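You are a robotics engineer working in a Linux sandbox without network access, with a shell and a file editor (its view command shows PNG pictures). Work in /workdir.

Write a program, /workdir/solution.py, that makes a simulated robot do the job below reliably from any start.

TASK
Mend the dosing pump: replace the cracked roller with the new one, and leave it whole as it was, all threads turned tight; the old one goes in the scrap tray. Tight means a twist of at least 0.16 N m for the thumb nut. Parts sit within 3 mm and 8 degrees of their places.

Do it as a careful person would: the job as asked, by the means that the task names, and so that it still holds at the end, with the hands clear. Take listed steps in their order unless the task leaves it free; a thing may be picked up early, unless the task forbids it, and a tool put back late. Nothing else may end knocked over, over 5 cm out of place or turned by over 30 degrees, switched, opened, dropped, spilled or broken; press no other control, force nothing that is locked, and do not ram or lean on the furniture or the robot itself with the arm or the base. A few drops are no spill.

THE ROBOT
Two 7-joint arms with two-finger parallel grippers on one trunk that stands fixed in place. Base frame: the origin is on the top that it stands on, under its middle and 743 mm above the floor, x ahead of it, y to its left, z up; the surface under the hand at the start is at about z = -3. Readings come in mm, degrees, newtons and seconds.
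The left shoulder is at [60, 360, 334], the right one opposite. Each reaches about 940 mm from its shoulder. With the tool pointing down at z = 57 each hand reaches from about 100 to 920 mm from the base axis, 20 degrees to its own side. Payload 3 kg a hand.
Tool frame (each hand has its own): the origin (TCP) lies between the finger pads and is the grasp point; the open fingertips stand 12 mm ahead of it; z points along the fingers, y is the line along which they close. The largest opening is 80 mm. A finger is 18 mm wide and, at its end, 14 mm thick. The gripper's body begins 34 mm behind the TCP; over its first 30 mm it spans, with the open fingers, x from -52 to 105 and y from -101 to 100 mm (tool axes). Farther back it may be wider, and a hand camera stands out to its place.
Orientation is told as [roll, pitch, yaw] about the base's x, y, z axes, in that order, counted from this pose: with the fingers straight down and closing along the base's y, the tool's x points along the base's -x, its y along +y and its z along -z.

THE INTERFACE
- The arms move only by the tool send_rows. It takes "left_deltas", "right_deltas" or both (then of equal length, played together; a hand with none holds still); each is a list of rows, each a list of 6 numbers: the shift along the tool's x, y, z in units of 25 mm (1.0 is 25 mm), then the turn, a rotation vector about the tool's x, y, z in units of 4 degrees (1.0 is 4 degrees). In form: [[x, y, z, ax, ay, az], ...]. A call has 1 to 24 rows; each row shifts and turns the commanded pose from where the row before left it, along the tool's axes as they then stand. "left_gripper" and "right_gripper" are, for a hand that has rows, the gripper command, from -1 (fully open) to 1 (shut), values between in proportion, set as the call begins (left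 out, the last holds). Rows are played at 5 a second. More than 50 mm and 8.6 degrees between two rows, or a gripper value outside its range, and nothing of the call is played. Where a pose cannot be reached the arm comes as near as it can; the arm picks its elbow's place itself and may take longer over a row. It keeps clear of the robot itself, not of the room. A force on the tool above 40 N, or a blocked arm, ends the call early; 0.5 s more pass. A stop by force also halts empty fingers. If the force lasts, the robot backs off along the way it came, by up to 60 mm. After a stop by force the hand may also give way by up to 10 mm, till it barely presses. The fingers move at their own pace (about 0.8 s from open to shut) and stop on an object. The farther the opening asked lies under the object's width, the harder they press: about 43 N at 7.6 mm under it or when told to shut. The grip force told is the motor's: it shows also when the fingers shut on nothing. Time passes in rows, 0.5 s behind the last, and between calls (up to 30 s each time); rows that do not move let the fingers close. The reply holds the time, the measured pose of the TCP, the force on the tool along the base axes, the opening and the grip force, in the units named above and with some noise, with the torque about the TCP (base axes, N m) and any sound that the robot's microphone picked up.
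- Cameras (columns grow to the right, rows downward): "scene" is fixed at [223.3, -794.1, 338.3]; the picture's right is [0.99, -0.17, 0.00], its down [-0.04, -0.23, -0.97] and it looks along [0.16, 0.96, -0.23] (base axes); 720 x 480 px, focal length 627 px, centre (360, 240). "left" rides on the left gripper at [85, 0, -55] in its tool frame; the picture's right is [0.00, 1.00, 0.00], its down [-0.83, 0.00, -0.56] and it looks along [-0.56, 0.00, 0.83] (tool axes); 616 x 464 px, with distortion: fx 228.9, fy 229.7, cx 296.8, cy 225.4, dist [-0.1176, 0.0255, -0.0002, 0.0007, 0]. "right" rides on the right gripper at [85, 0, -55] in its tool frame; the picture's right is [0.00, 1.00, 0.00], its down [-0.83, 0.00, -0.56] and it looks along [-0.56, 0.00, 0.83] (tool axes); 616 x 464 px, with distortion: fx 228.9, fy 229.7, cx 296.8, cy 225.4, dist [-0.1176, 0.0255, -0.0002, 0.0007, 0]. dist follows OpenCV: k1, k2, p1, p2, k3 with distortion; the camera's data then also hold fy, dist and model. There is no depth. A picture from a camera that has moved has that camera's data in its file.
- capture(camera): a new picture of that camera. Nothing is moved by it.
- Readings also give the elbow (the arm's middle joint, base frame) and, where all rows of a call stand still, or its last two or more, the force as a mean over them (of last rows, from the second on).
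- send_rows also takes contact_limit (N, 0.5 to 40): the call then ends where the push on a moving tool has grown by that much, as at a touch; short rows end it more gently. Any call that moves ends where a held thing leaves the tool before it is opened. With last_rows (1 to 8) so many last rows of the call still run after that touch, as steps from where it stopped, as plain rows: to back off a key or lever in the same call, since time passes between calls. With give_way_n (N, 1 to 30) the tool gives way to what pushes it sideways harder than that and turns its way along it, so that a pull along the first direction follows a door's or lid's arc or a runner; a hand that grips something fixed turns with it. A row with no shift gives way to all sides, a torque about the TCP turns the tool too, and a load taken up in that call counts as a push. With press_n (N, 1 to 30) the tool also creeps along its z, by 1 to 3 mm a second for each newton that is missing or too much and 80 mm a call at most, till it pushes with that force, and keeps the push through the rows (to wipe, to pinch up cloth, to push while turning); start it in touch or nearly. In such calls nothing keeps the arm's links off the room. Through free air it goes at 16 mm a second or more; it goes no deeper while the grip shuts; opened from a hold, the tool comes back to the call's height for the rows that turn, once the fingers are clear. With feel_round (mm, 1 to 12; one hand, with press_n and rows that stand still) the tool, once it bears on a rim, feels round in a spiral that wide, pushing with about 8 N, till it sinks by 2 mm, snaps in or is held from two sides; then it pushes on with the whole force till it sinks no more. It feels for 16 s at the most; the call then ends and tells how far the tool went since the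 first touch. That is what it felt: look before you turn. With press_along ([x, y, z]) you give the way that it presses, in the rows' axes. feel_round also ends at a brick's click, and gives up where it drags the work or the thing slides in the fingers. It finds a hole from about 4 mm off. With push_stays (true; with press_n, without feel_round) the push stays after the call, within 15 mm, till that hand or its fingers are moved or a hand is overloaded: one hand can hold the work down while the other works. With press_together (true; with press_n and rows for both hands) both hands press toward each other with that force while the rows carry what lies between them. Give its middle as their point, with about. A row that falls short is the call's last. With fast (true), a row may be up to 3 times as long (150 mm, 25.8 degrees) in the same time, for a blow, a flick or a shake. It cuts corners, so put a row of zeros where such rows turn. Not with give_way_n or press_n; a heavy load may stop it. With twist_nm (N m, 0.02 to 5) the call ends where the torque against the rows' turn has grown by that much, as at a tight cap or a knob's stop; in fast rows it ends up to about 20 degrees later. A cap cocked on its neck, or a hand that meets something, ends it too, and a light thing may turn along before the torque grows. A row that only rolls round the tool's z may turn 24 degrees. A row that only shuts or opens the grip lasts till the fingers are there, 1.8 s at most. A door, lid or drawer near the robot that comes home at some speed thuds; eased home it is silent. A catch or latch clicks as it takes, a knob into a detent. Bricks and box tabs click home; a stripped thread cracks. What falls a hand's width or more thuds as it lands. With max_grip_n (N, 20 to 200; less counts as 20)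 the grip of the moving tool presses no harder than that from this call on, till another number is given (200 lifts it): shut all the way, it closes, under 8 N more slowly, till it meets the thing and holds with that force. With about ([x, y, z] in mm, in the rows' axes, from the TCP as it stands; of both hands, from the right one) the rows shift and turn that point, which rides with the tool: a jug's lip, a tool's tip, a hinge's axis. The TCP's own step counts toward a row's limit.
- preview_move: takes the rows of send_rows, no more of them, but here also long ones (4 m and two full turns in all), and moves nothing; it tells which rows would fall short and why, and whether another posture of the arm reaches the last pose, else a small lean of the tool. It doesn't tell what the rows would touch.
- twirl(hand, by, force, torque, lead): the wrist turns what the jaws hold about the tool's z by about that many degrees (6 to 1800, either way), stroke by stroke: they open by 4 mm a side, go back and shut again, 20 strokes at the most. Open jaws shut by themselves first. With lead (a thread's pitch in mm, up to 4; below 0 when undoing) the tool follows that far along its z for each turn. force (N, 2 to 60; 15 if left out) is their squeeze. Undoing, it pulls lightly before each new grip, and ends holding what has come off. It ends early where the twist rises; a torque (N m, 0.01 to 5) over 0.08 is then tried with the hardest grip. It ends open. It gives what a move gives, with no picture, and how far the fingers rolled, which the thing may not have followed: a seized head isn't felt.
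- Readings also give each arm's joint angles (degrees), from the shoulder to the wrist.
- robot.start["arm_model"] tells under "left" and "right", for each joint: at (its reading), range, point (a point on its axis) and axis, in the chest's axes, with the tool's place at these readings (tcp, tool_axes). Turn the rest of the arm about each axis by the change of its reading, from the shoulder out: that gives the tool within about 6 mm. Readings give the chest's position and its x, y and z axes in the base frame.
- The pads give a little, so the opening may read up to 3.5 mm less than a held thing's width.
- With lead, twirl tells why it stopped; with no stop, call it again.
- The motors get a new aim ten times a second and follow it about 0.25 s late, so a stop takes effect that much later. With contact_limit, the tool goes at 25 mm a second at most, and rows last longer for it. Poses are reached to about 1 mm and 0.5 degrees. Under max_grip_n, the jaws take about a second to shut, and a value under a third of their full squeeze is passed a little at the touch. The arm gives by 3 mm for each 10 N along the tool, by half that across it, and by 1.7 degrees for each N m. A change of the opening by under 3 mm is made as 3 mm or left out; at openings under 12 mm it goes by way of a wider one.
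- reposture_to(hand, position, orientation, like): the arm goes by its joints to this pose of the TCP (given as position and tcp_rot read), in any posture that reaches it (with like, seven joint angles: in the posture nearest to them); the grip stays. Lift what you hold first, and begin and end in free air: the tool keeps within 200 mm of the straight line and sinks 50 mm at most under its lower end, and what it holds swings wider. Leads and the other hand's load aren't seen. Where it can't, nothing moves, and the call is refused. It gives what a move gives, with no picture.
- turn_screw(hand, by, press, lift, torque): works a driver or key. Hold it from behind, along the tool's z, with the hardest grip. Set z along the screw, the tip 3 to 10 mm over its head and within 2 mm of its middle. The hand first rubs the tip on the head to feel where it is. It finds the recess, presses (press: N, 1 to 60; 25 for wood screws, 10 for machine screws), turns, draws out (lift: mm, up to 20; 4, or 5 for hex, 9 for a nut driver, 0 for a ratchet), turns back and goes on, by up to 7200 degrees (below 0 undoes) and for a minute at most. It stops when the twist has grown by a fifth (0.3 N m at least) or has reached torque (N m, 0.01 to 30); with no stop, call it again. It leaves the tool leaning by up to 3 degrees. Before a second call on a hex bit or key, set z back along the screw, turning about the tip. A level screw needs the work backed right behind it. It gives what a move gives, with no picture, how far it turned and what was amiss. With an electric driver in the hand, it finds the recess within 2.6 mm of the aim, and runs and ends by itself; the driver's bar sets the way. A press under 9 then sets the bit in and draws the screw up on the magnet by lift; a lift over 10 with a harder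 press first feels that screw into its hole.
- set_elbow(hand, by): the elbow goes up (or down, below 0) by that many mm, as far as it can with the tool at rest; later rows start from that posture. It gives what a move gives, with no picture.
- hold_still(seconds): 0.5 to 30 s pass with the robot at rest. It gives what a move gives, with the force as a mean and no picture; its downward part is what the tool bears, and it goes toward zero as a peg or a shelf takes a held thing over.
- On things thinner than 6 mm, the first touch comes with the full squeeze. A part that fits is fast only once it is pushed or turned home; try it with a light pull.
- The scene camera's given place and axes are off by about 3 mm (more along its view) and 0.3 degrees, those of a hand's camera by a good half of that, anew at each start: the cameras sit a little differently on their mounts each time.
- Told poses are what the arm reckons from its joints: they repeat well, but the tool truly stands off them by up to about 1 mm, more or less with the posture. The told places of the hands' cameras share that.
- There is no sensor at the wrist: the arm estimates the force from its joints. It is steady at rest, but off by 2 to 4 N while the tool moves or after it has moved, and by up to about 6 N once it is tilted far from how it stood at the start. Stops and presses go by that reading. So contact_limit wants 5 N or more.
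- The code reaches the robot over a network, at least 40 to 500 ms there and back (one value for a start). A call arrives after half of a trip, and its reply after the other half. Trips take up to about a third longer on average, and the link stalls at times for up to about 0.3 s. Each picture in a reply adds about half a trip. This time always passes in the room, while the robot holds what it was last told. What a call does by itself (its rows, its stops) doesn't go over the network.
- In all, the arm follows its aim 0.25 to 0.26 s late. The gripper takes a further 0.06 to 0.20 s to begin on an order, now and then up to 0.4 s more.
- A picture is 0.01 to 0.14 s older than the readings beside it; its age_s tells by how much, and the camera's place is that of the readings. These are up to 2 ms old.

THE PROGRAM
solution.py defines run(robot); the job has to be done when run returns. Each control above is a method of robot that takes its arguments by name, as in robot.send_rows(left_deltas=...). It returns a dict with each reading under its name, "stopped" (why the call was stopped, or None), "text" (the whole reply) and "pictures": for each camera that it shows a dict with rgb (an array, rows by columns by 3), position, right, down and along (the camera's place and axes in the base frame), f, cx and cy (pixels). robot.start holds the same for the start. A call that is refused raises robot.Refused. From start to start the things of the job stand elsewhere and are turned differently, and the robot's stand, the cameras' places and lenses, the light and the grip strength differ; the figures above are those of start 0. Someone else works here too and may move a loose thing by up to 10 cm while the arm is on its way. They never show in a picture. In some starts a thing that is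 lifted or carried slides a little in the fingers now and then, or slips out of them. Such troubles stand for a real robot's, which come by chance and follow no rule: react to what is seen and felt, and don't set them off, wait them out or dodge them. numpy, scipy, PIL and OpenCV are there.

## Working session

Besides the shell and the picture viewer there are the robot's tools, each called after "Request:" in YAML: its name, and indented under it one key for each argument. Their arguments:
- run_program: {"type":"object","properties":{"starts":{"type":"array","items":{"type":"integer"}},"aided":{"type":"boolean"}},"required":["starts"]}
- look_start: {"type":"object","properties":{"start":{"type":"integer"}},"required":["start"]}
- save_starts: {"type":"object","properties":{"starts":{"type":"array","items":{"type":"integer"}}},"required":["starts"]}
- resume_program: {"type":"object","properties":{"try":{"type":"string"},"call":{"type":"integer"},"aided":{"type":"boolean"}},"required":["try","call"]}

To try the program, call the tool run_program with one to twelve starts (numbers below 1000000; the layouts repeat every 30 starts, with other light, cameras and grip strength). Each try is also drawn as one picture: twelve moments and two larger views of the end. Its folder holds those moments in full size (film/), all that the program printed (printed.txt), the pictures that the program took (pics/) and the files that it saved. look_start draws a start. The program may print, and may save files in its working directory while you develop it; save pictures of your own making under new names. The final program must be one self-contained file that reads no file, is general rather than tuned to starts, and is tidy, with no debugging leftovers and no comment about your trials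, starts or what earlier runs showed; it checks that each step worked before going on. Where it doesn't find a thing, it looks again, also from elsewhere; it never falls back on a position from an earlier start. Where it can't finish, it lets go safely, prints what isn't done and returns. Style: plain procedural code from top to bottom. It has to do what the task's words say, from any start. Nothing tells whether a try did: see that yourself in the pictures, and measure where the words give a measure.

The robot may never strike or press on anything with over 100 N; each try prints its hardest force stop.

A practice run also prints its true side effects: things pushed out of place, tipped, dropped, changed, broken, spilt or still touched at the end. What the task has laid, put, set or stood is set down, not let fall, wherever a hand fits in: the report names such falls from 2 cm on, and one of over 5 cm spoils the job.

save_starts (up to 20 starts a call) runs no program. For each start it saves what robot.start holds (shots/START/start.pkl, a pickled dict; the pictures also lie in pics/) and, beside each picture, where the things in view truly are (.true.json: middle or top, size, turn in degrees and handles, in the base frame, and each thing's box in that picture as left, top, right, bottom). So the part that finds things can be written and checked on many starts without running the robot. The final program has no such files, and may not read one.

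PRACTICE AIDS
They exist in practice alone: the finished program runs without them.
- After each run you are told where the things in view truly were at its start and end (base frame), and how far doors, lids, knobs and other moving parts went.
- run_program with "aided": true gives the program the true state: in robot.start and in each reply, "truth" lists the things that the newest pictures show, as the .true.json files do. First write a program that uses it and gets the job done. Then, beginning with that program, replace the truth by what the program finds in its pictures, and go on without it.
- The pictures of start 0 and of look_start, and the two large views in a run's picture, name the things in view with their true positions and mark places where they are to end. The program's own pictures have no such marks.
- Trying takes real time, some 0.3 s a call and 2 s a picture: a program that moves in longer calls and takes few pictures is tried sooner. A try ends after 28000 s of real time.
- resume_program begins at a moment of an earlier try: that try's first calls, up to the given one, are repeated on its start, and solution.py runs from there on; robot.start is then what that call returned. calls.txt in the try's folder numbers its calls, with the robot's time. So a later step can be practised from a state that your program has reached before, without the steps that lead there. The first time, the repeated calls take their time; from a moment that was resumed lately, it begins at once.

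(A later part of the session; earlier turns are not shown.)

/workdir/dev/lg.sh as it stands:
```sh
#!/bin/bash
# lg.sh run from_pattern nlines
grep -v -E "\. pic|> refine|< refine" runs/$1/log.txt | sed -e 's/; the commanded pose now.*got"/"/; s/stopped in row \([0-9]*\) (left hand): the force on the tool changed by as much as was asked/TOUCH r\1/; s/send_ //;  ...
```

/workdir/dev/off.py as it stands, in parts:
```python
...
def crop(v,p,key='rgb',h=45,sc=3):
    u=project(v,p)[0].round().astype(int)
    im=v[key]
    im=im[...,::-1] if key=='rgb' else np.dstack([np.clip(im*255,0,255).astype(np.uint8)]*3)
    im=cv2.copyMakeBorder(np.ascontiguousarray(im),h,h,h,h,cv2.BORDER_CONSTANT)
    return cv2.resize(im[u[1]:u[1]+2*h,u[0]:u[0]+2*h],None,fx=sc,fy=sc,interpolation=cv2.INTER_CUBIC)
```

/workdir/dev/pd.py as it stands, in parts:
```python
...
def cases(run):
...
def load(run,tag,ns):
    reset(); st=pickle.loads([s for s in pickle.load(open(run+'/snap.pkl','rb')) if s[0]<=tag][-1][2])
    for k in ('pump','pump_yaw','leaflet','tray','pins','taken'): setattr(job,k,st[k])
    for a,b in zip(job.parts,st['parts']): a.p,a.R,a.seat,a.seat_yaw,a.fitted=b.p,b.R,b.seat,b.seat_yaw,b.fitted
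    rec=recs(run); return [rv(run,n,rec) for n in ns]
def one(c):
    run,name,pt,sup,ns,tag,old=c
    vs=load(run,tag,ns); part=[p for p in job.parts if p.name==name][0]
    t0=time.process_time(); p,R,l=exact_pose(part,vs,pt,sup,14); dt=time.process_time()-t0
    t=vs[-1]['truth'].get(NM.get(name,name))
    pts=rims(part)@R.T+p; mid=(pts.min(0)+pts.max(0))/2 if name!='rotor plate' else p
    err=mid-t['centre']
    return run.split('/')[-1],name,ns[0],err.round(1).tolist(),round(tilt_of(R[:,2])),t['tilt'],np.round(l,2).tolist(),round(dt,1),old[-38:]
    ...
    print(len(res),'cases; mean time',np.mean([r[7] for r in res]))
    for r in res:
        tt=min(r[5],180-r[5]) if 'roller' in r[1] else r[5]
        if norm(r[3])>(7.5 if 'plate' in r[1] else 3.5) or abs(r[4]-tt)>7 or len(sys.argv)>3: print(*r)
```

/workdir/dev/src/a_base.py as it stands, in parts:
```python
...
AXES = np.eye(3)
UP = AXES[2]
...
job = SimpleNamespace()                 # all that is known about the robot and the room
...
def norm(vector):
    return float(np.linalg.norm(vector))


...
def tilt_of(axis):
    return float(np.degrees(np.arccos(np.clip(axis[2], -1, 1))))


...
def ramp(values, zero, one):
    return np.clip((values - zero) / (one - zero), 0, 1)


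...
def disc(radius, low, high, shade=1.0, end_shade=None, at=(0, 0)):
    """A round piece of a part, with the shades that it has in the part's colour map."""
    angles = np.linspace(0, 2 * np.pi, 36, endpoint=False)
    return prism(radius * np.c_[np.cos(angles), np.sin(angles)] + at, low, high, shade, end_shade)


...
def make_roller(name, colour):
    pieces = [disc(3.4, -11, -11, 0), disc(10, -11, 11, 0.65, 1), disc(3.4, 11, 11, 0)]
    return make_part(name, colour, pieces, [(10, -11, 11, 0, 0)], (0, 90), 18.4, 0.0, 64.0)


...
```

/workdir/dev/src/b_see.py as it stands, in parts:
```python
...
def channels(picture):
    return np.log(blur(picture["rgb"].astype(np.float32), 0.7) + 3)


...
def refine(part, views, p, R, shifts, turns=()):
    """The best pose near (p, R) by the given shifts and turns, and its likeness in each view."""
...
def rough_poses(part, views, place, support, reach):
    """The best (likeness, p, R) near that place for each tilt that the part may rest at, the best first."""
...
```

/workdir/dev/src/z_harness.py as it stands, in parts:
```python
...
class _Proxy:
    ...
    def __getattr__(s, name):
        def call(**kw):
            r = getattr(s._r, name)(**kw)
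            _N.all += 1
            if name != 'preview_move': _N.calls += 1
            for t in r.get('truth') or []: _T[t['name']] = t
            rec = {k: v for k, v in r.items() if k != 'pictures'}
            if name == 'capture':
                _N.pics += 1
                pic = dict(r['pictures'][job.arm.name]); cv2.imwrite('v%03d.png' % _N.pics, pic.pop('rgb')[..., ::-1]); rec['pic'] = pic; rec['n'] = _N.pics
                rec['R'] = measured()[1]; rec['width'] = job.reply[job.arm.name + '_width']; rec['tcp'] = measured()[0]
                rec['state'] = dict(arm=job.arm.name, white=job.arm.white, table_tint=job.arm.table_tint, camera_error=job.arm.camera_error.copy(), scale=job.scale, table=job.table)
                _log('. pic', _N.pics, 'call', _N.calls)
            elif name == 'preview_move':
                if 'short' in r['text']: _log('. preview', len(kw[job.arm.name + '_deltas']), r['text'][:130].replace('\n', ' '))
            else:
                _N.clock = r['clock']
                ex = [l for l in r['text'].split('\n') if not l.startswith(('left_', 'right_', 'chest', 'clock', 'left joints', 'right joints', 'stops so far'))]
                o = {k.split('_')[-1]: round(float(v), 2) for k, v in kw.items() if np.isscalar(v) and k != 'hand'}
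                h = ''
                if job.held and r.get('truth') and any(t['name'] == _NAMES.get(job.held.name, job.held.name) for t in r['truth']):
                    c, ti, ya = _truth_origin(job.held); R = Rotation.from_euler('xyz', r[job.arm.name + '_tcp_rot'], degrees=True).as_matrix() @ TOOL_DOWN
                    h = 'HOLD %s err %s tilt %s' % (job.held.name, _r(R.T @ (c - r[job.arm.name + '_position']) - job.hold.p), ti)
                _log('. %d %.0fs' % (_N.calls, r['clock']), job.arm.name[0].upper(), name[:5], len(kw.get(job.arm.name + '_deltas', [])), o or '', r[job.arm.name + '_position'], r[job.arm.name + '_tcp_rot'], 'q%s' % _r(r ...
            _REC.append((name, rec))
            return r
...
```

```bash
cd /workdir/dev && ./lg.sh 034_start32 '> refit_plate' 32 1 200; echo; ./lg.sh 034_start56 '> refit_plate' 24 1 220
```

```text
> refit_plate @333
> bring_over_seat rotor plate 97.00 
> locate rotor plate @333
> pin_down rotor plate [210.3, -28.7, 2.2] 
. 325 646s L 3  [295.3, 35.1, 123.2] [0.2, 0.8, -0.7]  F [2.0, -0.0, 2.0] w 31.3  ['head pan, tilt: [-16.5, 61.5]'] 
. 326 647s L 1  [296.4, 34.9, 115.1] [0.2, 0.9, -0.8]  F [0.0, -1.0, 3.0] w 31.3  ['head pan, tilt: [-16.5, 61.5]'] 
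. 328 650s L 4  [294.7, -94.1, 114.4] [0.2, 0.9, -0.8]  F [-0.0, -1.0, 3.0] w 31.3  ['head pan, tilt: [-16.5, 61.5]'] 
. 329 651s L 2  [295.0, -94.3, 72.9] [0.2, 1.0, -0.7]  F [-0.0, -2.0, 0.0] w 31.3  ['head pan, tilt: [-16.5, 61.5]'] 
. 331 652s L 1  [294.4, -93.8, 96.6] [0.2, 0.9, -0.8]  F [-1.0, -2.0, -0.0] w 31.3  ['head pan, tilt: [-16.5, 61.5]'] 
. 332 654s L 2  [294.8, -29.9, 96.8] [0.2, 0.9, -0.8]  F [1.0, -2.0, -0.0] w 31.3  ['head pan, tilt: [-16.5, 61.5]'] 
> exact_pose rotor plate [view,view,view] [210.3, -28.7, 2.2] -4.90 14 
< exact_pose [[210.2, -28.7, 1.0],R(t180.0 y170.6),[0.84,0.89,0.82]] 
< pin_down True EST rotor plate [210.2, -28.7, 2.2] err [-2.2, 8.0, 0.2] truetilt 180
> pick_up rotor plate @342
. 334 660s L 1 {'gripper': 0.17} [294.9, -30.0, 96.8] [0.2, 0.9, -0.8]  F [1.0, -2.0, -0.0] w 34.5  ['head pan, tilt: [-16.5, 61.5]'] 
> choose_grip rotor plate 
< choose_grip [[[217.1, -29.8, 11.9],-9.37,-20.10],42.85,56.85] 
. 335 662s L 1 {'gripper': -0.42} [294.9, -30.0, 96.8] [0.2, 0.9, -0.8]  F [1.0, -2.0, -0.0] w 56.3  ['head pan, tilt: [-16.5, 61.5]'] 
. 336 663s L 1  [294.8, -29.6, 102.2] [0.2, 0.9, -0.8]  F [1.0, 1.0, -2.0] w 56.3  ['head pan, tilt: [-16.5, 61.5]'] 
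. 337 664s L 3  [202.6, -28.0, 102.5] [0.3, -20.1, -9.2]  F [0.0, -0.0, 1.0] w 56.3  ['head pan, tilt: [-16.5, 61.5]'] 
. 338 666s L 2  [203.5, -27.5, 48.5] [0.3, -19.7, -9.1]  F [-1.0, -0.0, -2.0] w 56.3  ['head pan, tilt: [-16.5, 61.5]'] 
. 339 667s L 1  [205.9, -28.0, 40.1] [0.4, -19.7, -9.1]  F [0.0, -0.0, 1.0] w 56.3  ['head pan, tilt: [-16.5, 61.5]'] 
. 340 668s L 2  [205.4, -27.7, 43.8] [-0.4, -20.1, -9.4] q[112.0, 24.0, -43.0] F [-1.0, -2.0, -1.0] w 56.3  ['head pan, tilt: [-16.5, 61.5]'] 
> still_there rotor plate 
< still_there True 
. 342 671s L 12 {'limit': 7.0} [217.1, -30.1, 12.4] [-0.4, -20.0, -9.3] q[115.0, 33.0, -42.0] F [-1.0, -1.0, -1.0] w 56.3  ['head pan, tilt: [-16.5, 61.5]'] 
. 343 672s L 1  [217.1, -30.0, 12.3] [-0.3, -20.1, -9.4] q[115.0, 33.0, -42.0] F [-1.0, -1.0, -1.0] w 56.3  ['head pan, tilt: [-16.5, 61.5]'] 
. 344 674s L 1 {'gripper': 1.0} [217.1, -30.0, 12.3] [-0.3, -20.1, -9.4] q[115.0, 33.0, -42.0] F [-1.0, -1.0, -1.0] w 43.2  ['head pan, tilt: [-16.5, 61.5]'] 
> seen_in_hand 
< seen_in_hand 0.75 
. 346 677s L 7  [217.2, -29.5, 24.0] [-0.3, -20.1, -9.4] q[116.0, 31.0, -43.0] F [-0.0, -2.0, -2.0] w 43.2  ['head pan, tilt: [-16.5, 61.5]'] HOLD rotor plate err [-4.1, -6.7, 1.4] tilt 180
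. 347 679s L 7  [217.3, -29.3, 57.1] [-0.3, -20.1, -9.3] q[122.0, 24.0, -50.0] F [-1.0, -3.0, -3.0] w 43.2  ['head pan, tilt: [-16.5, 61.5]'] HOLD rotor plate err [-4.0, -6.9, 1.4] tilt 180

> refit_plate @290
> bring_over_seat rotor plate 97.00 
> locate rotor plate @290
> pin_down rotor plate [369.1, 450.6, 0.8] 
. 278 659s L 5  [354.3, 53.8, 263.6] [-0.1, 10.0, -17.1]  F [0.0, -2.0, -0.0] w 32.0   
. 279 663s L 17  [425.5, 524.9, 263.3] [-0.1, 16.6, 8.6]  F [2.0, 1.0, 2.0] w 32.0   
. 280 665s L 7  [425.5, 524.8, 49.3] [0.1, 16.6, 8.7]  F [-1.0, -1.0, 1.0] w 32.0   
. 282 668s L 5  [426.3, 524.9, 217.0] [0.1, 16.5, 8.7]  F [1.0, -1.0, 2.0] w 32.0   
. 283 670s L 4  [446.3, 396.0, 217.1] [0.2, 16.5, 8.7]  F [1.0, -1.0, 1.0] w 32.0   
. 285 671s L 2  [435.7, 461.1, 217.2] [-0.1, 16.5, 8.7]  F [0.0, -1.0, -0.0] w 32.0   
. 286 673s L 5  [435.3, 460.5, 49.1] [0.0, 16.6, 8.7]  F [-0.0, -1.0, 1.0] w 32.0   
> exact_pose rotor plate [view,view,view] [369.1, 450.6, 0.8] -6.60 14 
< exact_pose [[369.6, 451.2, -9.2],R(t180.0 y177.2),[0.67,0.85,0.72]] 
< pin_down True EST rotor plate [369.6, 451.2, -9.2] err [1.5, 0.4, -10.2] truetilt 0
> pick_up rotor plate @300
. 288 680s L 1 {'gripper': 0.14} [435.3, 460.4, 49.2] [0.1, 16.5, 8.7]  F [-0.0, -1.0, 1.0] w 35.2   
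> choose_grip rotor plate 
< choose_grip [[[366.0, 445.6, 0.5],-122.78,-30.00],44.84,58.84] 
. 289 682s L 1 {'gripper': -0.47} [435.2, 460.4, 49.1] [0.1, 16.5, 8.7]  F [-0.0, -1.0, 1.0] w 59.2   
. 290 687s L 19  [377.9, 463.7, 49.5] [-0.4, -30.0, -123.0]  F [-2.0, -1.0, 2.0] w 59.2   
. 291 688s L 1  [378.9, 463.2, 32.2] [-0.4, -30.0, -122.8]  F [-3.0, -2.0, 2.0] w 59.2   
. 292 689s L 1  [376.4, 459.2, 25.0] [-0.4, -30.0, -122.8]  F [-1.0, -1.0, 0.0] w 59.2   
. 293 690s L 2  [375.1, 460.4, 30.1] [0.1, -30.0, -122.8]  F [-3.0, 0.0, -1.0] w 59.2   
. 294 691s L 1  [375.1, 460.2, 29.9] [0.1, -30.0, -122.8]  F [-3.0, 0.0, -1.0] w 59.2   
```

```bash
cd /workdir/dev && sed -i "s/'stops so far'))/'stops so far', 'head pan'))/" src/z_harness.py; ./lg.sh 034_start32 '^. 347 ' 22 1 260 | sed "s/\['head pan[^]]*\]'\]//; s/'head pan[^]]*\]',//" | cut -c1-200; echo;  ./lg.sh 034_start59 '> choose_grip thumb nut' 22 3 200; grep -A3 "> choose_grip thumb" runs/034_start63/log.txt | head -5
```

```text
. 347 679s L 7  [217.3, -29.3, 57.1] [-0.3, -20.1, -9.3] q[122.0, 24.0, -50.0] F [-1.0, -3.0, -3.0] w 43.2   HOLD rotor plate err [-4.0, -6.9, 1.4] tilt 180
< pick_up True 
> lay_aside @357
. preview 11 left hand would fall short: row 11 (row 11: the arm would meet the other arm; short by 34.0 mm and 0.0 degrees; another posture of
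> set_down [[367.3, 452.6, 6.0],-69.37,43.00] 
. 348 685s L 3  [216.6, -29.1, 117.2] [-0.3, -20.1, -9.4] q[142.0, 10.0, -72.0] F [1.0, -2.0, -1.0] w 43.2   HOLD rotor plate err [-3.7, -7.1, 1.5] tilt 180
. 349 691s L 24  [402.9, 339.5, 115.6] [0.1, 28.4, -55.7] q[93.0, 12.0, -79.0] F [2.0, -2.0, 1.0] w 43.2   HOLD rotor plate err [-3.2, -6.9, -0.5] tilt 132
. 350 693s L 7  [367.5, 453.0, 115.9] [-0.1, 42.9, -69.2] q[93.0, 22.0, -88.0] F [3.0, -1.0, 0.0] w 43.2   HOLD rotor plate err [-3.5, -5.9, -1.1] tilt 117
. 351 695s L 5  [367.1, 452.3, 19.6] [-0.1, 43.0, -69.6] q[61.0, 37.0, -52.0] F [1.0, -1.0, 2.0] w 43.2   HOLD rotor plate err [-4.3, -5.7, -0.9] tilt 117
. 352 697s L 13 {'limit': 6.0} [366.7, 452.5, 9.7] [-0.1, 43.0, -69.6] q[60.0, 39.0, -50.0] F [2.0, -2.0, 3.0] w 43.2  [ "TOUCH r7"] HOLD rotor plate err [-3.6, -6.4, -1.5] tilt 117
. 353 698s L 7 {'limit': 8.0} [366.7, 452.4, 9.7] [-0.1, 43.0, -69.6] q[60.0, 39.0, -50.0] F [2.0, -1.0, 3.0] w 43.2  [ "TOUCH r2"] HOLD rotor plate err [-3.6, -6.3, -1.5] tilt 117
. 354 699s L 1 {'gripper': -0.43} [366.7, 452.5, 9.7] [-0.1, 43.0, -69.6] q[60.0, 39.0, -50.0] F [1.0, 0.0, 2.0] w 57.1   
. 355 700s L 3  [373.2, 436.7, 27.9] [-0.1, 43.0, -69.6] q[64.0, 34.0, -53.0] F [-0.0, -1.0, -0.0] w 57.1   
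> locate rotor plate @367
> pin_down rotor plate [362.4, 463.8, 11.4] 
> straighten_arm 
. 356 704s L 10  [372.2, 436.7, 350.2] [0.0, 43.0, -69.6] q[138.0, 45.0, -136.0] F [-1.0, -2.0, 1.0] w 57.1   
. 357 707s L 14  [330.9, 30.4, 351.0] [0.2, -0.2, 0.4] q[150.0, 62.0, -118.0] F [-1.0, -0.0, 0.0] w 57.1   
. 358 712s L repos 0  [330.4, 29.1, 350.2] [0.0, 0.2, -0.1]  F [2.0, -3.0, -1.0] w 57.1   
. 359 712s L 1  [330.5, 29.0, 350.1] [0.0, 0.2, -0.1]  F [2.0, -3.0, -1.0] w 57.1   
. 360 717s L 19  [413.5, 540.7, 349.9] [-0.4, 16.4, 10.4]  F [2.0, -4.0, -1.0] w 57.1   
. 361 720s L 9  [414.5, 541.2, 64.2] [-0.3, 16.5, 10.4]  F [-1.0, -2.0, 2.0] w 57.1   

> choose_grip thumb nut 
< choose_grip [[[350.6, 188.9, 11.7],30.00,15],27.70,41.70] 
. 405 791s R 5  [360.5, 193.9, 96.9] [0.4, 14.9, 30.3]  F [0.0, 1.0, -0.0] w 41.4   
. 406 792s R 2  [360.4, 195.5, 52.6] [0.5, 14.9, 30.2]  F [0.0, 0.0, 0.0] w 41.4   
. 407 793s R 1  [358.8, 193.8, 44.4] [0.4, 14.9, 30.2]  F [-2.0, 0.0, 1.0] w 41.4   
. 408 794s R 1  [357.8, 193.2, 44.8] [0.0, 15.1, 30.0]  F [-0.0, 0.0, 1.0] w 41.4   
. 409 795s R 1  [358.9, 193.3, 44.9] [0.0, 15.1, 30.0]  F [-0.0, 1.0, 0.0] w 41.4   
. 410 796s R 1  [357.5, 193.2, 44.5] [-0.3, 14.7, 30.0]  F [0.0, 1.0, -0.0] w 41.4   
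> still_there thumb nut 
< still_there True 
. 412 800s R 12 {'limit': 7.0} [350.3, 188.9, 12.0] [-0.3, 14.7, 30.0]  F [0.0, 2.0, -0.0] w 41.4   
. 413 801s R 1  [350.3, 188.9, 12.0] [-0.3, 14.7, 30.0]  F [0.0, 2.0, -0.0] w 41.4   
. 414 802s R 1 {'gripper': 1.0} [350.4, 188.9, 12.0] [-0.3, 14.7, 30.0]  F [0.0, 2.0, -0.0] w 28.0   
. 415 804s R 6  [350.4, 189.1, 23.5] [-0.3, 14.7, 30.0]  F [-2.0, 1.0, -1.0] w 28.0   HOLD thumb nut err [0.8, -1.1, 0.5] tilt 0
. 416 806s R 7  [350.0, 188.4, 58.8] [-0.3, 14.7, 30.0]  F [-0.0, 1.0, -2.0] w 28.0   HOLD thumb nut err [0.8, -0.2, 0.8] tilt 0
< pick_up True 
> lay_aside @428
> set_down [[273.0, 225.5, 12.0],90.00,15.00] 
. 417 808s R 1  [350.1, 188.9, 64.2] [-0.3, 14.7, 30.0]  F [-1.0, 2.0, -1.0] w 28.0   HOLD thumb nut err [0.2, -1.0, 1.0] tilt 0
. 418 810s R 8  [272.8, 225.8, 63.3] [-0.1, 15.1, 89.6]  F [-0.0, 1.0, -2.0] w 28.0   HOLD thumb nut err [1.0, -0.2, 1.4] tilt 0
. 419 811s R 2  [273.1, 225.9, 26.5] [-0.1, 15.0, 89.5]  F [-1.0, 1.0, -0.0] w 28.0   HOLD thumb nut err [1.3, 0.1, 0.6] tilt 0
. 420 814s R 13 {'limit': 6.0} [273.2, 226.4, 11.9] [-0.1, 15.0, 89.5]  F [-0.0, 2.0, 0.0] w 28.0  ["stopped in row 11 (right hand): the force on the tool changed by as much as was asked"] HOLD thumb 
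      > choose_grip thumb nut 
      < choose_grip [[[437.9, 155.2, 11.6],0.00,0],28.20,42.20] 
      . 698 1265s L send_ 3  [437.7, 155.3, 129.0] [0.0, 0.1, 0.0]  F [-0.0, 0.0, -1.0] w 42.0   
      . 699 1266s L send_ 3  [437.8, 155.1, 48.4] [0.0, 0.2, 0.0]  F [-1.0, 1.0, 2.0] w 42.0   
--
```

```bash
cd /workdir/dev && ./lg.sh 034_start59 '> choose_grip thumb nut' 8 4 200; echo; ./lg.sh 034_start32 '^. 361 ' 34 1 460 | sed "s/\['head pan[^]]*\]'\]//; s/'head pan[^]]*\]',//" | grep -E -B1 "TROUBLE|reach|^[<>]" | cut -c1-330
```

```text
> choose_grip thumb nut 
< choose_grip [[[274.2, 225.5, 11.7],90.00,15],27.70,41.70] 
. 431 833s R 13  [274.0, 235.4, 78.5] [-0.1, 15.0, 90.2]  F [0.0, 0.0, -1.0] w 42.0   
. 432 834s R 1  [273.3, 235.8, 52.3] [-0.1, 15.1, 90.3]  F [-1.0, 0.0, 0.0] w 42.0   
. 433 835s R 1  [274.0, 233.2, 44.4] [-0.1, 15.0, 90.2]  F [-0.0, 1.0, -1.0] w 42.0   
. 434 836s R 1  [274.0, 234.3, 44.5] [-0.1, 15.1, 90.3]  F [-1.0, 1.0, 0.0] w 42.0   
> still_there thumb nut 
< still_there True 

. 365 724s L 2  [427.0, 476.1, 65.0] [0.0, 16.4, 10.6]  F [-0.0, -3.0, -2.0] w 57.1   
> exact_pose rotor plate [view,view,view] [362.4, 463.8, 11.4] -4.90 14 
< exact_pose [[357.9, 479.2, 1.4],R(t180.0 y-121.5),[0.87,0.89,0.87]] 
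< pin_down True EST rotor plate [357.9, 479.2, 2.2] err [5.0, 7.5, 0.2] truetilt 180
> pick_up rotor plate @378
. 367 732s L 1 {'gripper': 0.17} [426.0, 476.6, 64.7] [0.0, 16.4, 10.6]  F [-0.0, -3.0, -2.0] w 33.1   
> choose_grip rotor plate 
< choose_grip [[[352.8, 479.3, 11.4],-1.53,45.00],42.85,56.85] 
--
. 372 738s L 1  [376.9, 478.8, 35.7] [0.2, 44.8, -1.3]  F [2.0, -4.0, 0.0] w 57.1   
> still_there rotor plate 
< still_there True 
--
. 377 745s L 1 {'gripper': 1.0} [352.7, 479.6, 11.1] [0.4, 45.3, -1.1]  F [0.0, -0.0, 1.0] w 43.2   
> seen_in_hand 
< seen_in_hand 0.00 
--
. 380 749s L 7  [352.8, 479.7, 57.2] [0.4, 45.3, -1.1]  F [-0.0, -2.0, -0.0] w 43.2   HOLD rotor plate err [3.3, -7.1, 3.7] tilt 180
< pick_up True 
> lay_aside @393
> set_down [[192.3, -113.7, 7.0],-91.53,-18.00] 
```

```bash
cd /workdir/dev && ./lg.sh 034_start32 'set_down ..192.3' 75 1 560 | sed "s/\['head pan[^]]*\]'\]//; s/'head pan[^]]*\]',//" | grep -E -B2 "TROUBLE|reach" | cut -c1-300 | head -24
```

```text
< choose_grip [[[190.9, -117.5, 11.4],-93.03,45.00],42.85,56.85] 
. 397 785s L 1 {'gripper': -0.42} [276.1, -123.3, 84.7] [0.0, 0.2, 0.0]  F [2.0, -2.0, -1.0] w 57.1   
. 398 791s L 14  [195.1, -145.4, 85.1] [-0.2, 41.8, -86.5] q[33.0, 61.0, 58.0] F [1.0, -3.0, 0.0] w 57.1  ['left hand out of reach, approached as far as the arm can: row 14 (row 14: the arm would meet the other arm; short by 6.0 mm and 7.0 degrees)', 'head pan, tilt: [-16.5, 61.5]'] 
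!! TROUBLE the arm falls short of its aim
!! TROUBLE the arm falls short of its aim
!! TROUBLE the arm falls short of its aim
--
> pin_down rotor plate [190.6, -122.4, 7.6] 
> straighten_arm 
. 400 794s L 7  [195.0, -145.5, 231.4] [-0.1, 41.6, -86.4] q[25.0, 59.0, 76.0] F [2.0, -1.0, -0.0] w 57.1  ['left hand out of reach, approached as far as the arm can: row 4 (row 4: the arm would meet the other arm; short by 18.0 mm and 0.0 degrees)', 'head pan, tilt: [-16.5, 61.5]'] 
--
< choose_grip [[[191.0, -117.5, 11.4],-93.25,45.00],42.85,56.85] 
. 413 821s L 1 {'gripper': -0.42} [275.0, -123.2, 83.4] [-0.2, 0.2, 0.2]  F [-1.0, -4.0, -1.0] w 57.1   
. 414 827s L 14  [192.1, -146.7, 83.4] [-0.3, 43.3, -90.2] q[28.0, 76.0, 72.0] F [1.0, -2.0, 2.0] w 57.1  ['left hand out of reach, approached as far as the arm can: row 14 (row 14: the arm would meet the other arm; short by 3.0 mm and 4.0 degrees)', 'head pan, tilt: [-16.5, 61.5]'] 
!! TROUBLE the arm falls short of its aim
!! TROUBLE the arm falls short of its aim
!! TROUBLE the arm falls short of its aim
--
> pin_down rotor plate [190.7, -122.5, 7.6] 
> straighten_arm 
. 416 830s L 7  [191.0, -146.5, 225.1] [0.4, 42.9, -90.0] q[25.0, 75.0, 89.0] F [0.0, 1.0, -0.0] w 57.1  ['left hand out of reach, approached as far as the arm can: row 4 (row 4: the arm would meet the other arm; short by 24.0 mm and 0.0 degrees)', 'head pan, tilt: [-16.5, 61.5]'] 
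```

```bash
cd /workdir/dev && cat > /tmp/v1.py <<'E'
__name__='x'
exec(open('/workdir/dev/pd.py').read())
rows=[]
def show(run,name,k,key):
    c=[c for c in cases('/workdir/runs/'+run) if c[1]==name][k]
    vs=load(c[0],c[5],c[4]); print(run,c[2],c[4],c[6],vs[-1]['truth'].get(name))
    rows.append(np.hstack([cv2.resize(crop(v,c[2],kk,60,2),(200,200)) for kk in ('rgb',key) for v in vs]))
show('034_start52','cracked roller',-1,'brown')
show('034_start61','cracked roller',3,'brown')
show('034_start63','thumb nut',-1,'yellow')
show('034_start67','thumb nut',2,'yellow')
show('034_start56','new roller',-1,'pale')
cv2.imwrite('/tmp/a.png',np.vstack(rows))
E
python /tmp/v1.py
```

```text
034_start52 [ 387.4 -185.8    1.4] [30, 31, 32] < exact_pose [[389.3, -184.8, 1.2],R(t90.0 y-1.5),[0.44,0.20,0.46]] {'name': 'cracked roller', 'centre': [552.0, -265.0, 6.0], 'size': [19.0, 19.0, 21.0], 'yaw': 82.0, 'tilt': 90, 'foot_top_z': [-7.0, 19.0]}
034_start61 [ 357.  -190.1   12.8] [38, 39, 40] < exact_pose [[354.1, -198.5, 1.5],R(t90.0 y6.9),[0.45,0.23,0.27]] {'name': 'cracked roller', 'centre': [353.0, -196.0, 8.0], 'size': [19.0, 19.0, 21.0], 'yaw': -88.0, 'tilt': 90, 'foot_top_z': [-3.0, 20.0]}
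034_start63 [227.8  13.3  12.3] [160, 161, 162] < exact_pose [[229.9, 12.9, 13.0],R(t90.0 y19.3),[0.70,0.39,0.79]] {'name': 'thumb nut', 'centre': [229.0, 13.0, 12.0], 'size': [30.0, 30.0, 15.0], 'yaw': -77.0, 'tilt': 90, 'foot_top_z': [-7.0, 32.0]}
034_start67 [369.8  47.    1.4] [87, 88, 89] < exact_pose [[371.5, 47.2, 2.3],R(t19.0 y0.1),[0.88,0.83,0.85]] {'name': 'thumb nut', 'centre': [370.0, 46.0, 1.0], 'size': [28.0, 28.0, 14.0], 'yaw': 75.0, 'tilt': 0, 'foot_top_z': [-6.0, 8.0]}
034_start56 [ 436.1 -280.1    3.7] [39, 40, 41] < exact_pose [[436.0, -279.8, 3.7],R(t0.0 y0.0),[0.89,0.92,0.92]] {'name': 'new roller', 'centre': [393.0, -291.0, 105.0], 'size': [19.0, 19.0, 21.0], 'yaw': -25.0, 'tilt': 49, 'foot_top_z': [88.0, 122.0]}
```

View /tmp/a.png

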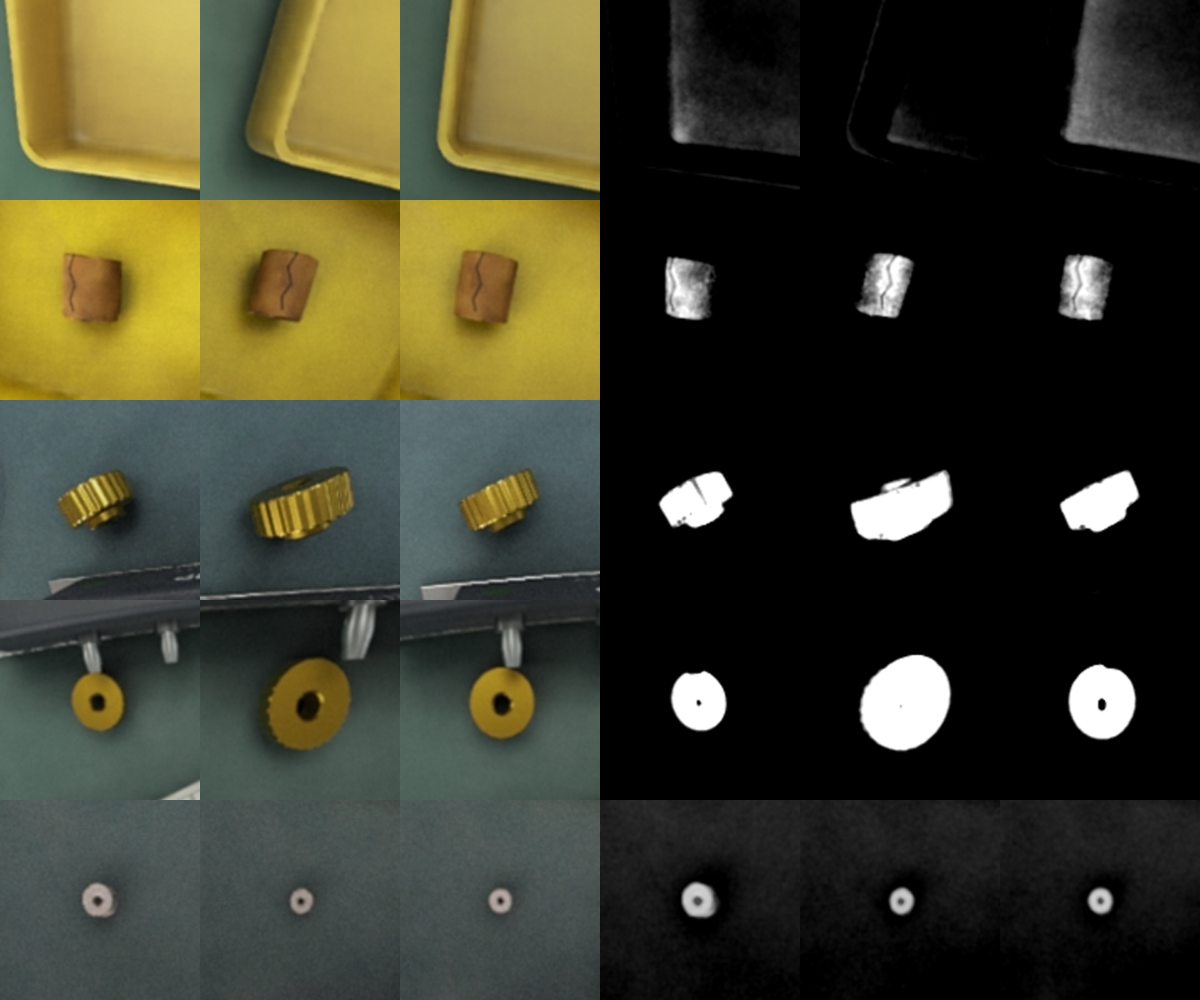

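```bash
cd /workdir/dev && sed -i 's/pts=rims(part)@R.T+p/pts=job.scale*part.rims@R.T+p/' pd.py && cat > /tmp/v4.py <<'E'
_m=__name__;__name__='x'
exec(open('/workdir/dev/pd.py').read());__name__=_m
def f(c):
    run,name,pt,sup,ns,tag,old=c
    vs=load(run,tag,ns); t=vs[-1]['truth'][name]; out=[]
    ch=[(channels(v)-job.arm.white).transpose(2,0,1) for v in vs]; b0=[v['brown'] for v in vs]
    for k in range(6):
        job.old=job.parts[3]=make_roller('cracked roller','brown')
        if k>0: job.old.pieces=[disc(10,-11,11)]
        for v,(r,g,b),o in zip(vs,ch,b0):
            v['edges']={}
            v['brown']=[o,ramp(2*(r-g)-(g-b),-1.2,0.4),ramp(3*(r-g)-(g-b),-0.6,0.9),ramp(2*(r-g)-(g-b),-0.7,0.2),ramp(3*(r-g)-(g-b)-0.6*np.maximum(v['light'],0),-0.9,0.6),ramp(3*(r-g)-(g-b),-0.1,0.6)][k]
        like,p,R=rough_poses(job.old,vs,pt,sup,14)[0]
        p,R,l=refine(job.old,vs,p,R,AXES,[UP] if R[2,2]<.5 else [])
        out.append((np.median(l),norm((p-t['centre'])[:2]),abs(tilt_of(R[:,2])-min(t['tilt'],180-t['tilt']))>20))
    return run[-11:],ns[0],norm((pt-t['centre'])[:2])<16,t['tilt'],out
if __name__=='__main__':
    cs=[c for r in sorted(glob.glob('/workdir/runs/03[0-4]_start*')) for c in cases(r) if 'crack' in c[1]]
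    res=Pool(2).map(f,cs,1)
    for pos in (True,False):
        a=np.array([r[4] for r in res if r[2]==pos]); print(pos,len(a))
        for k in range(6): print(k,np.percentile(a[:,k,0],[0,10,50,90,100]).round(2),np.percentile(a[:,k,1],[50,90,100]).round(1),a[:,k,2].sum())
E
timeout 570 python /tmp/v4.py
```

```text
True 51
0 [0.27 0.49 0.66 0.79 0.86] [ 0.9  1.6 15.7] 0.0
1 [0.42 0.48 0.66 0.77 0.81] [0.9 1.7 8.1] 0.0
2 [0.45 0.54 0.67 0.82 0.86] [0.9 1.7 8.2] 0.0
3 [0.44 0.49 0.74 0.82 0.9 ] [0.9 1.6 9.4] 0.0
4 [0.53 0.61 0.75 0.82 0.88] [1.  1.7 7.9] 0.0
5 [0.32 0.43 0.67 0.81 0.93] [ 1.   1.6 14.1] 0.0
False 15
0 [0.   0.   0.75 0.8  0.8 ] [ 52.1 168.  234.5] 3.0
1 [0.02 0.03 0.73 0.79 0.8 ] [ 52.  164.4 217.3] 3.0
2 [0.01 0.02 0.84 0.87 0.87] [ 52.  160.8 217.2] 3.0
3 [0.02 0.05 0.82 0.85 0.86] [ 52.  164.8 217.3] 2.0
4 [0.02 0.03 0.84 0.87 0.87] [ 52.  163.5 226.4] 1.0
5 [0.   0.01 0.72 0.83 0.84] [ 52.1 165.6 229.6] 1.0
```

```bash
cd /workdir/dev && python - <<'E'
s=open('/tmp/v4.py').read()
a=s.index("v['brown']=[o,"); b=s.index("\n",a)
s=s[:a]+"m=3*(r-g)-(g-b)-0.6*np.maximum(v['light'],0); m2=m-0.5*np.maximum(v['light'],0); G=ramp(r-g,0.05,0.25); v['brown']=[o,ramp(m,-.9,.6)*G,ramp(m,-.9,.6)*G*ramp(r-g,1.1,.75),ramp(m,-.9,0.1)*G*ramp(r-g,1.1,.75),ramp(m2,-1.3,0.1)*G*ramp(r-g,1.1,.75),ramp(m2,-1.0,-0.2)*G*ramp(r-g,1.1,.75)][k]"+s[b:]
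s+="    for r in res:\n        if not r[2] or r[4][3][0]<.6: print(r[:4],[round(float(x[0]),2) for x in r[4]])\n"
open('/tmp/v4.py','w').write(s)
E
timeout 570 python /tmp/v4.py | sed 's/np.//g'
```

```text
True 51
0 [0.27 0.49 0.66 0.79 0.86] [ 0.9  1.6 15.7] 0.0
1 [0.52 0.59 0.7  0.79 0.85] [1.  1.6 6.7] 0.0
2 [0.52 0.59 0.7  0.79 0.85] [1.  1.6 6.7] 0.0
3 [0.1  0.28 0.69 0.82 0.89] [0.9 1.6 2.5] 7.0
4 [0.12 0.46 0.7  0.83 0.88] [0.9 1.4 2.3] 4.0
5 [0.02 0.15 0.67 0.85 0.89] [1.  2.5 7.8] 12.0
False 15
0 [0.   0.   0.75 0.8  0.8 ] [ 52.1 168.  234.5] 3.0
1 [0.01 0.02 0.65 0.82 0.84] [ 52.1 164.1 236.1] 1.0
2 [0.01 0.02 0.65 0.82 0.84] [ 52.1 162.3 236.1] 2.0
3 [0.02 0.03 0.71 0.88 0.89] [ 52.1 162.3 236. ] 2.0
4 [0.02 0.03 0.71 0.88 0.89] [ 52.1 162.3 230.1] 2.0
5 [0.02 0.05 0.71 0.88 0.88] [ 52.1 163.7 232.8] 3.0
('032_start16', 65, True, 0) [0.63, 0.62, 0.62, 0.14, 0.15, 0.11]
('032_start20', 24, True, 0) [0.73, 0.77, 0.77, 0.5, 0.56, 0.22]
('032_start25', 25, True, 0) [0.61, 0.7, 0.7, 0.42, 0.5, 0.15]
('033_start32', 23, True, 0) [0.76, 0.76, 0.76, 0.33, 0.48, 0.21]
('033_start51', 23, True, 0) [0.6, 0.53, 0.53, 0.54, 0.54, 0.13]
('033_start53', 23, True, 0) [0.65, 0.82, 0.82, 0.28, 0.56, 0.28]
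('033_start56', 24, True, 0) [0.36, 0.59, 0.59, 0.39, 0.46, 0.15]
('033_start59', 33, True, 0) [0.68, 0.77, 0.77, 0.15, 0.14, 0.08]
('034_start32', 41, True, 0) [0.72, 0.73, 0.73, 0.23, 0.46, 0.21]
('034_start52', 24, False, 90) [0.0, 0.01, 0.01, 0.02, 0.03, 0.02]
('034_start52', 30, False, 90) [0.25, 0.23, 0.23, 0.27, 0.28, 0.33]
('034_start56', 23, False, 90) [0.09, 0.02, 0.02, 0.05, 0.09, 0.06]
('034_start59', 33, True, 0) [0.7, 0.79, 0.79, 0.16, 0.17, 0.09]
('034_start61', 23, False, 90) [0.0, 0.14, 0.14, 0.15, 0.19, 0.17]
('034_start61', 57, False, 90) [0.17, 0.16, 0.22, 0.21, 0.21, 0.21]
('034_start63', 23, False, 12) [0.0, 0.02, 0.02, 0.03, 0.02, 0.07]
('034_start63', 29, False, 12) [0.75, 0.7, 0.7, 0.75, 0.77, 0.77]
('034_start63', 33, False, 12) [0.8, 0.84, 0.84, 0.89, 0.89, 0.88]
('034_start63', 36, False, 12) [0.8, 0.81, 0.81, 0.86, 0.86, 0.86]
('034_start63', 41, False, 12) [0.75, 0.65, 0.65, 0.71, 0.71, 0.71]
('034_start63', 44, False, 12) [0.8, 0.82, 0.82, 0.88, 0.88, 0.88]
('034_start63', 48, False, 12) [0.79, 0.81, 0.81, 0.84, 0.85, 0.84]
('034_start63', 51, False, 12) [0.8, 0.83, 0.83, 0.87, 0.87, 0.87]
('034_start63', 55, False, 12) [0.75, 0.68, 0.68, 0.73, 0.73, 0.73]
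('034_start63', 59, True, 180) [0.79, 0.55, 0.55, 0.59, 0.59, 0.59]
('034_start63', 64, True, 180) [0.6, 0.62, 0.62, 0.1, 0.12, 0.02]
('034_start64', 24, False, 180) [0.0, 0.02, 0.02, 0.03, 0.02, 0.04]
('034_start64', 38, True, 180) [0.67, 0.52, 0.52, 0.56, 0.56, 0.55]
```

```bash
cd /workdir/dev && ./lg.sh 034_start67 'exact_pose ..371.5' 44 1 330 | grep -v -E "seen_in_hand $|^> (has|still)" | sed 's/F \[[^]]*\]//' | cut -c1-260
```

```text
< exact_pose [[371.5, 47.2, 2.3],R(t19.0 y0.1),[0.88,0.83,0.85]] 
< pin_down True EST thumb nut [371.5, 47.2, 1.8] err [1.5, 1.2, 0.8] truetilt 0
> pick_up thumb nut @503
. 478 798s R 1 {'gripper': -0.01} [453.2, 46.4, 141.8] [-0.1, 0.2, 0.0]   w 39.9   
> choose_grip thumb nut 
< choose_grip [[[371.5, 47.2, 8.6],165.00,0],26.53,40.53] 
. 479 804s R 22  [369.5, 46.2, 142.3] [0.2, -0.1, 165.2]   w 39.9   
. 480 805s R 3  [369.2, 46.2, 50.5] [0.2, -0.1, 164.9]   w 39.9   
. 481 806s R 1  [369.5, 46.0, 42.6] [0.2, -0.1, 164.9]   w 39.9   
. 482 807s R 1  [371.1, 47.3, 42.8] [0.2, -0.1, 164.9]   w 39.9   
< still_there True 
. 484 810s R 12 {'limit': 7.0} [371.4, 47.3, 9.2] [0.2, -0.1, 164.9]   w 39.9   
. 485 811s R 1  [371.3, 47.1, 8.9] [0.2, -0.1, 164.9]   w 39.9   
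. 486 812s R 1 {'gripper': 1.0} [371.3, 47.2, 9.0] [0.2, -0.1, 165.4]   w 27.3   
< seen_in_hand 0.00 
. 488 814s R 6  [371.3, 47.2, 19.0] [0.2, 0.0, 165.3]   w 27.3   HOLD thumb nut err [-1.4, 0.5, 0.8] tilt 2
. 489 816s R 8  [371.6, 47.5, 56.4] [0.2, -0.1, 165.4]   w 27.3   HOLD thumb nut err [0.4, 0.4, 1.2] tilt 42
< pick_up True 
. 490 818s R 3  [370.8, 47.0, 113.2] [0.2, -0.1, 165.4]   w 27.3   HOLD thumb nut err [0.3, 0.9, 1.0] tilt 42
. 491 823s R 23  [282.8, 63.6, 113.1] [-0.1, -0.2, 0.3]   w 27.3   HOLD thumb nut err [-0.3, -0.6, 0.9] tilt 42
< seen_in_hand -4.25 
< has_slid False 
. 493 824s R 1  [282.7, 62.9, 104.8] [-0.1, -0.2, 0.4]   w 27.3   HOLD thumb nut err [0.6, -0.9, 1.6] tilt 42
. 494 825s R 1  [282.8, 63.6, 104.5] [-0.1, -0.2, -0.1]   w 27.3   HOLD thumb nut err [-0.3, -0.6, 1.3] tilt 42
< bring_over_seat None EST thumb nut [282.7, 63.6, 97.3] err [-0.3, 0.6, 1.3] truetilt 42
. 495 826s R 6 {'limit': 8.0} [282.8, 63.7, 104.5] [-0.1, -0.2, -0.1]   w 27.3  ["stopped in row 3 (right hand): the force on the tool changed by as much as was asked"] HOLD thumb nut err [-0.3, -0.7, 1.3] tilt 42
. 496 827s R 7 {'limit': 10.0} [282.9, 63.8, 104.4] [-0.1, -0.2, -0.1]   w 27.3  ["stopped in row 4 (right hand): the force on the tool changed by as much as was asked"] HOLD thumb nut err [-0.2, -0.8, 1.2] tilt 42
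. 497 848s R twirl 0 {'by': 1800.0, 'force': 15.0, 'torque': 0.25, 'lead': 1.25} [282.9, 62.3, 101.0] [0.1, -0.2, 139.7]   w 0.0  ['fingers rolled: 40.0', 'strokes: 1', 'stopped: the grip shut on nothing'] 
> nut_rise 
!! TROUBLE the thumb nut has left the stud
!! TROUBLE the thumb nut has left the stud
> draw_back @525
. 499 850s R 6  [282.5, 62.4, 131.0] [0.1, -0.2, 139.7]   w 0.0   
> screw_nut_on @526
> bring_over_seat thumb nut 97.00 
> locate thumb nut @526
> pin_down thumb nut [282.8, 63.8, 97.2] 
. 500 851s R 2  [282.6, 62.0, 172.9] [0.1, -0.2, 139.7]   w 0.0   
. 501 856s R 19  [368.0, 129.0, 173.0] [-0.1, 0.3, 0.0]   w 0.0   
. 503 857s R 4  [368.2, -1.4, 172.8] [0.1, 0.2, 0.2]   w 0.0   
```

```bash
cd /workdir/dev && cat > hs.py <<'E'
import sys,glob,re,collections
D=collections.defaultdict(list)
for d in sorted(glob.glob('/workdir/runs/%s_start*'%sys.argv[1])):
    L=[l.strip() for l in open(d+'/log.txt')]; bias=None
    for i,s in enumerate(L):
        if s.startswith('> pick_up'): who=s[10:].split(' @')[0]; bias=None
        if s.startswith('< seen_in_hand'):
            v=float(s.split()[2])
            if L[i+1].startswith('< has_'): D[who+(' nobias' if bias is None else '')].append(v-(bias or 0))
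            else: bias=v; D[who+' BIAS'].append(v)
for k,v in sorted(D.items()): print(k,dict(sorted(collections.Counter(v).items())))
E
python hs.py '03[0-4]'
```

```text
cover {-0.75: 1, -0.5: 5, -0.25: 9, 0.0: 4, 0.25: 2, 0.5: 2, 0.75: 2, 6.25: 1}
cover BIAS {-1.75: 1, -1.5: 1, -1.25: 1, -1.0: 1, -0.75: 2, -0.5: 6, -0.25: 9, 0.0: 12, 0.25: 15, 0.5: 18, 0.75: 17, 1.0: 13, 1.25: 3, 1.5: 1, 1.75: 2, 2.25: 1, 2.75: 1, 5.75: 1}
new roller {-0.75: 1, -0.5: 3, -0.25: 4, 0.0: 10, 0.25: 5, 0.5: 4, 0.75: 3, 1.0: 1, 1.25: 1, 1.5: 1}
new roller BIAS {-4.0: 1, -2.5: 1, -2.25: 2, -1.25: 2, -1.0: 1, -0.5: 1, 0.0: 1, 0.25: 6, 0.5: 2, 0.75: 11, 1.0: 5, 1.25: 10, 1.5: 3, 7.25: 1, 11.0: 1}
new roller nobias {0.25: 1}
rotor plate {-0.5: 2, -0.25: 4, 0.0: 7, 0.25: 5, 0.5: 6, 0.75: 1, 1.0: 3, 1.25: 1}
rotor plate BIAS {-1.25: 1, -1.0: 3, -0.75: 5, -0.5: 6, -0.25: 13, 0.0: 5, 0.25: 4, 0.5: 1, 0.75: 1}
rotor plate nobias {0.25: 1, 0.5: 1}
thumb nut {-4.25: 1, -1.25: 1, -0.75: 4, -0.5: 2, -0.25: 7, 0.0: 2, 0.25: 3, 0.5: 2, 0.75: 1}
thumb nut BIAS {-2.75: 1, -0.25: 2, 0.0: 3, 0.25: 19, 0.5: 18, 0.75: 8, 1.0: 8, 1.25: 9, 1.75: 1, 10.5: 1}
thumb nut nobias {0.25: 2, 0.75: 1}
```

```bash
cd /workdir/dev && grep -B6 -A2 "has_slid True" runs/032_start3/log.txt runs/025_start2/log.txt -h | grep -E "HOLD|seen_in_hand [-0-9]" | sed 's/^ *//' | cut -c1-170
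```

```text
. 327 830s L send_ 7  [325.2, 55.6, 191.3] [0.2, 0.5, -0.1]  F [-2.0, -2.0, -1.0] w 28.1   HOLD cover err [0.1, 0.4, 5.9] tilt 0
. 328 832s L send_ 3  [324.9, 55.1, 143.5] [0.1, 0.4, -0.2]  F [-1.0, -0.0, 0.0] w 28.1   HOLD cover err [0.8, -0.1, 5.1] tilt 0
< seen_in_hand 7.25 
. 241 528s send_ 10  [289.8, 27.4, 124.2] [0.0, -0.2, -5.1]  F [-1.0, -1.0, -0.0] w 17.3   HOLD new roller err [0.1, 0.7, 2.0] tilt 0
. 242 529s send_ 1  [289.5, 27.1, 106.2] [0.1, -0.2, -4.7]  F [-1.0, 0.0, 0.0] w 17.3   HOLD new roller err [0.8, 0.9, 2.0] tilt 0
< seen_in_hand 2.00 
. 244 530s send_ 1  [289.4, 27.4, 125.8] [0.1, -0.1, -4.7]  F [-0.0, -0.0, -0.0] w 17.3   HOLD new roller err [0.7, 0.6, 0.8] tilt 0
. 245 531s send_ 1  [289.6, 26.9, 107.8] [0.1, -0.2, -4.7]  F [-1.0, -0.0, 0.0] w 17.3   HOLD new roller err [0.9, 0.1, 0.8] tilt 0
```

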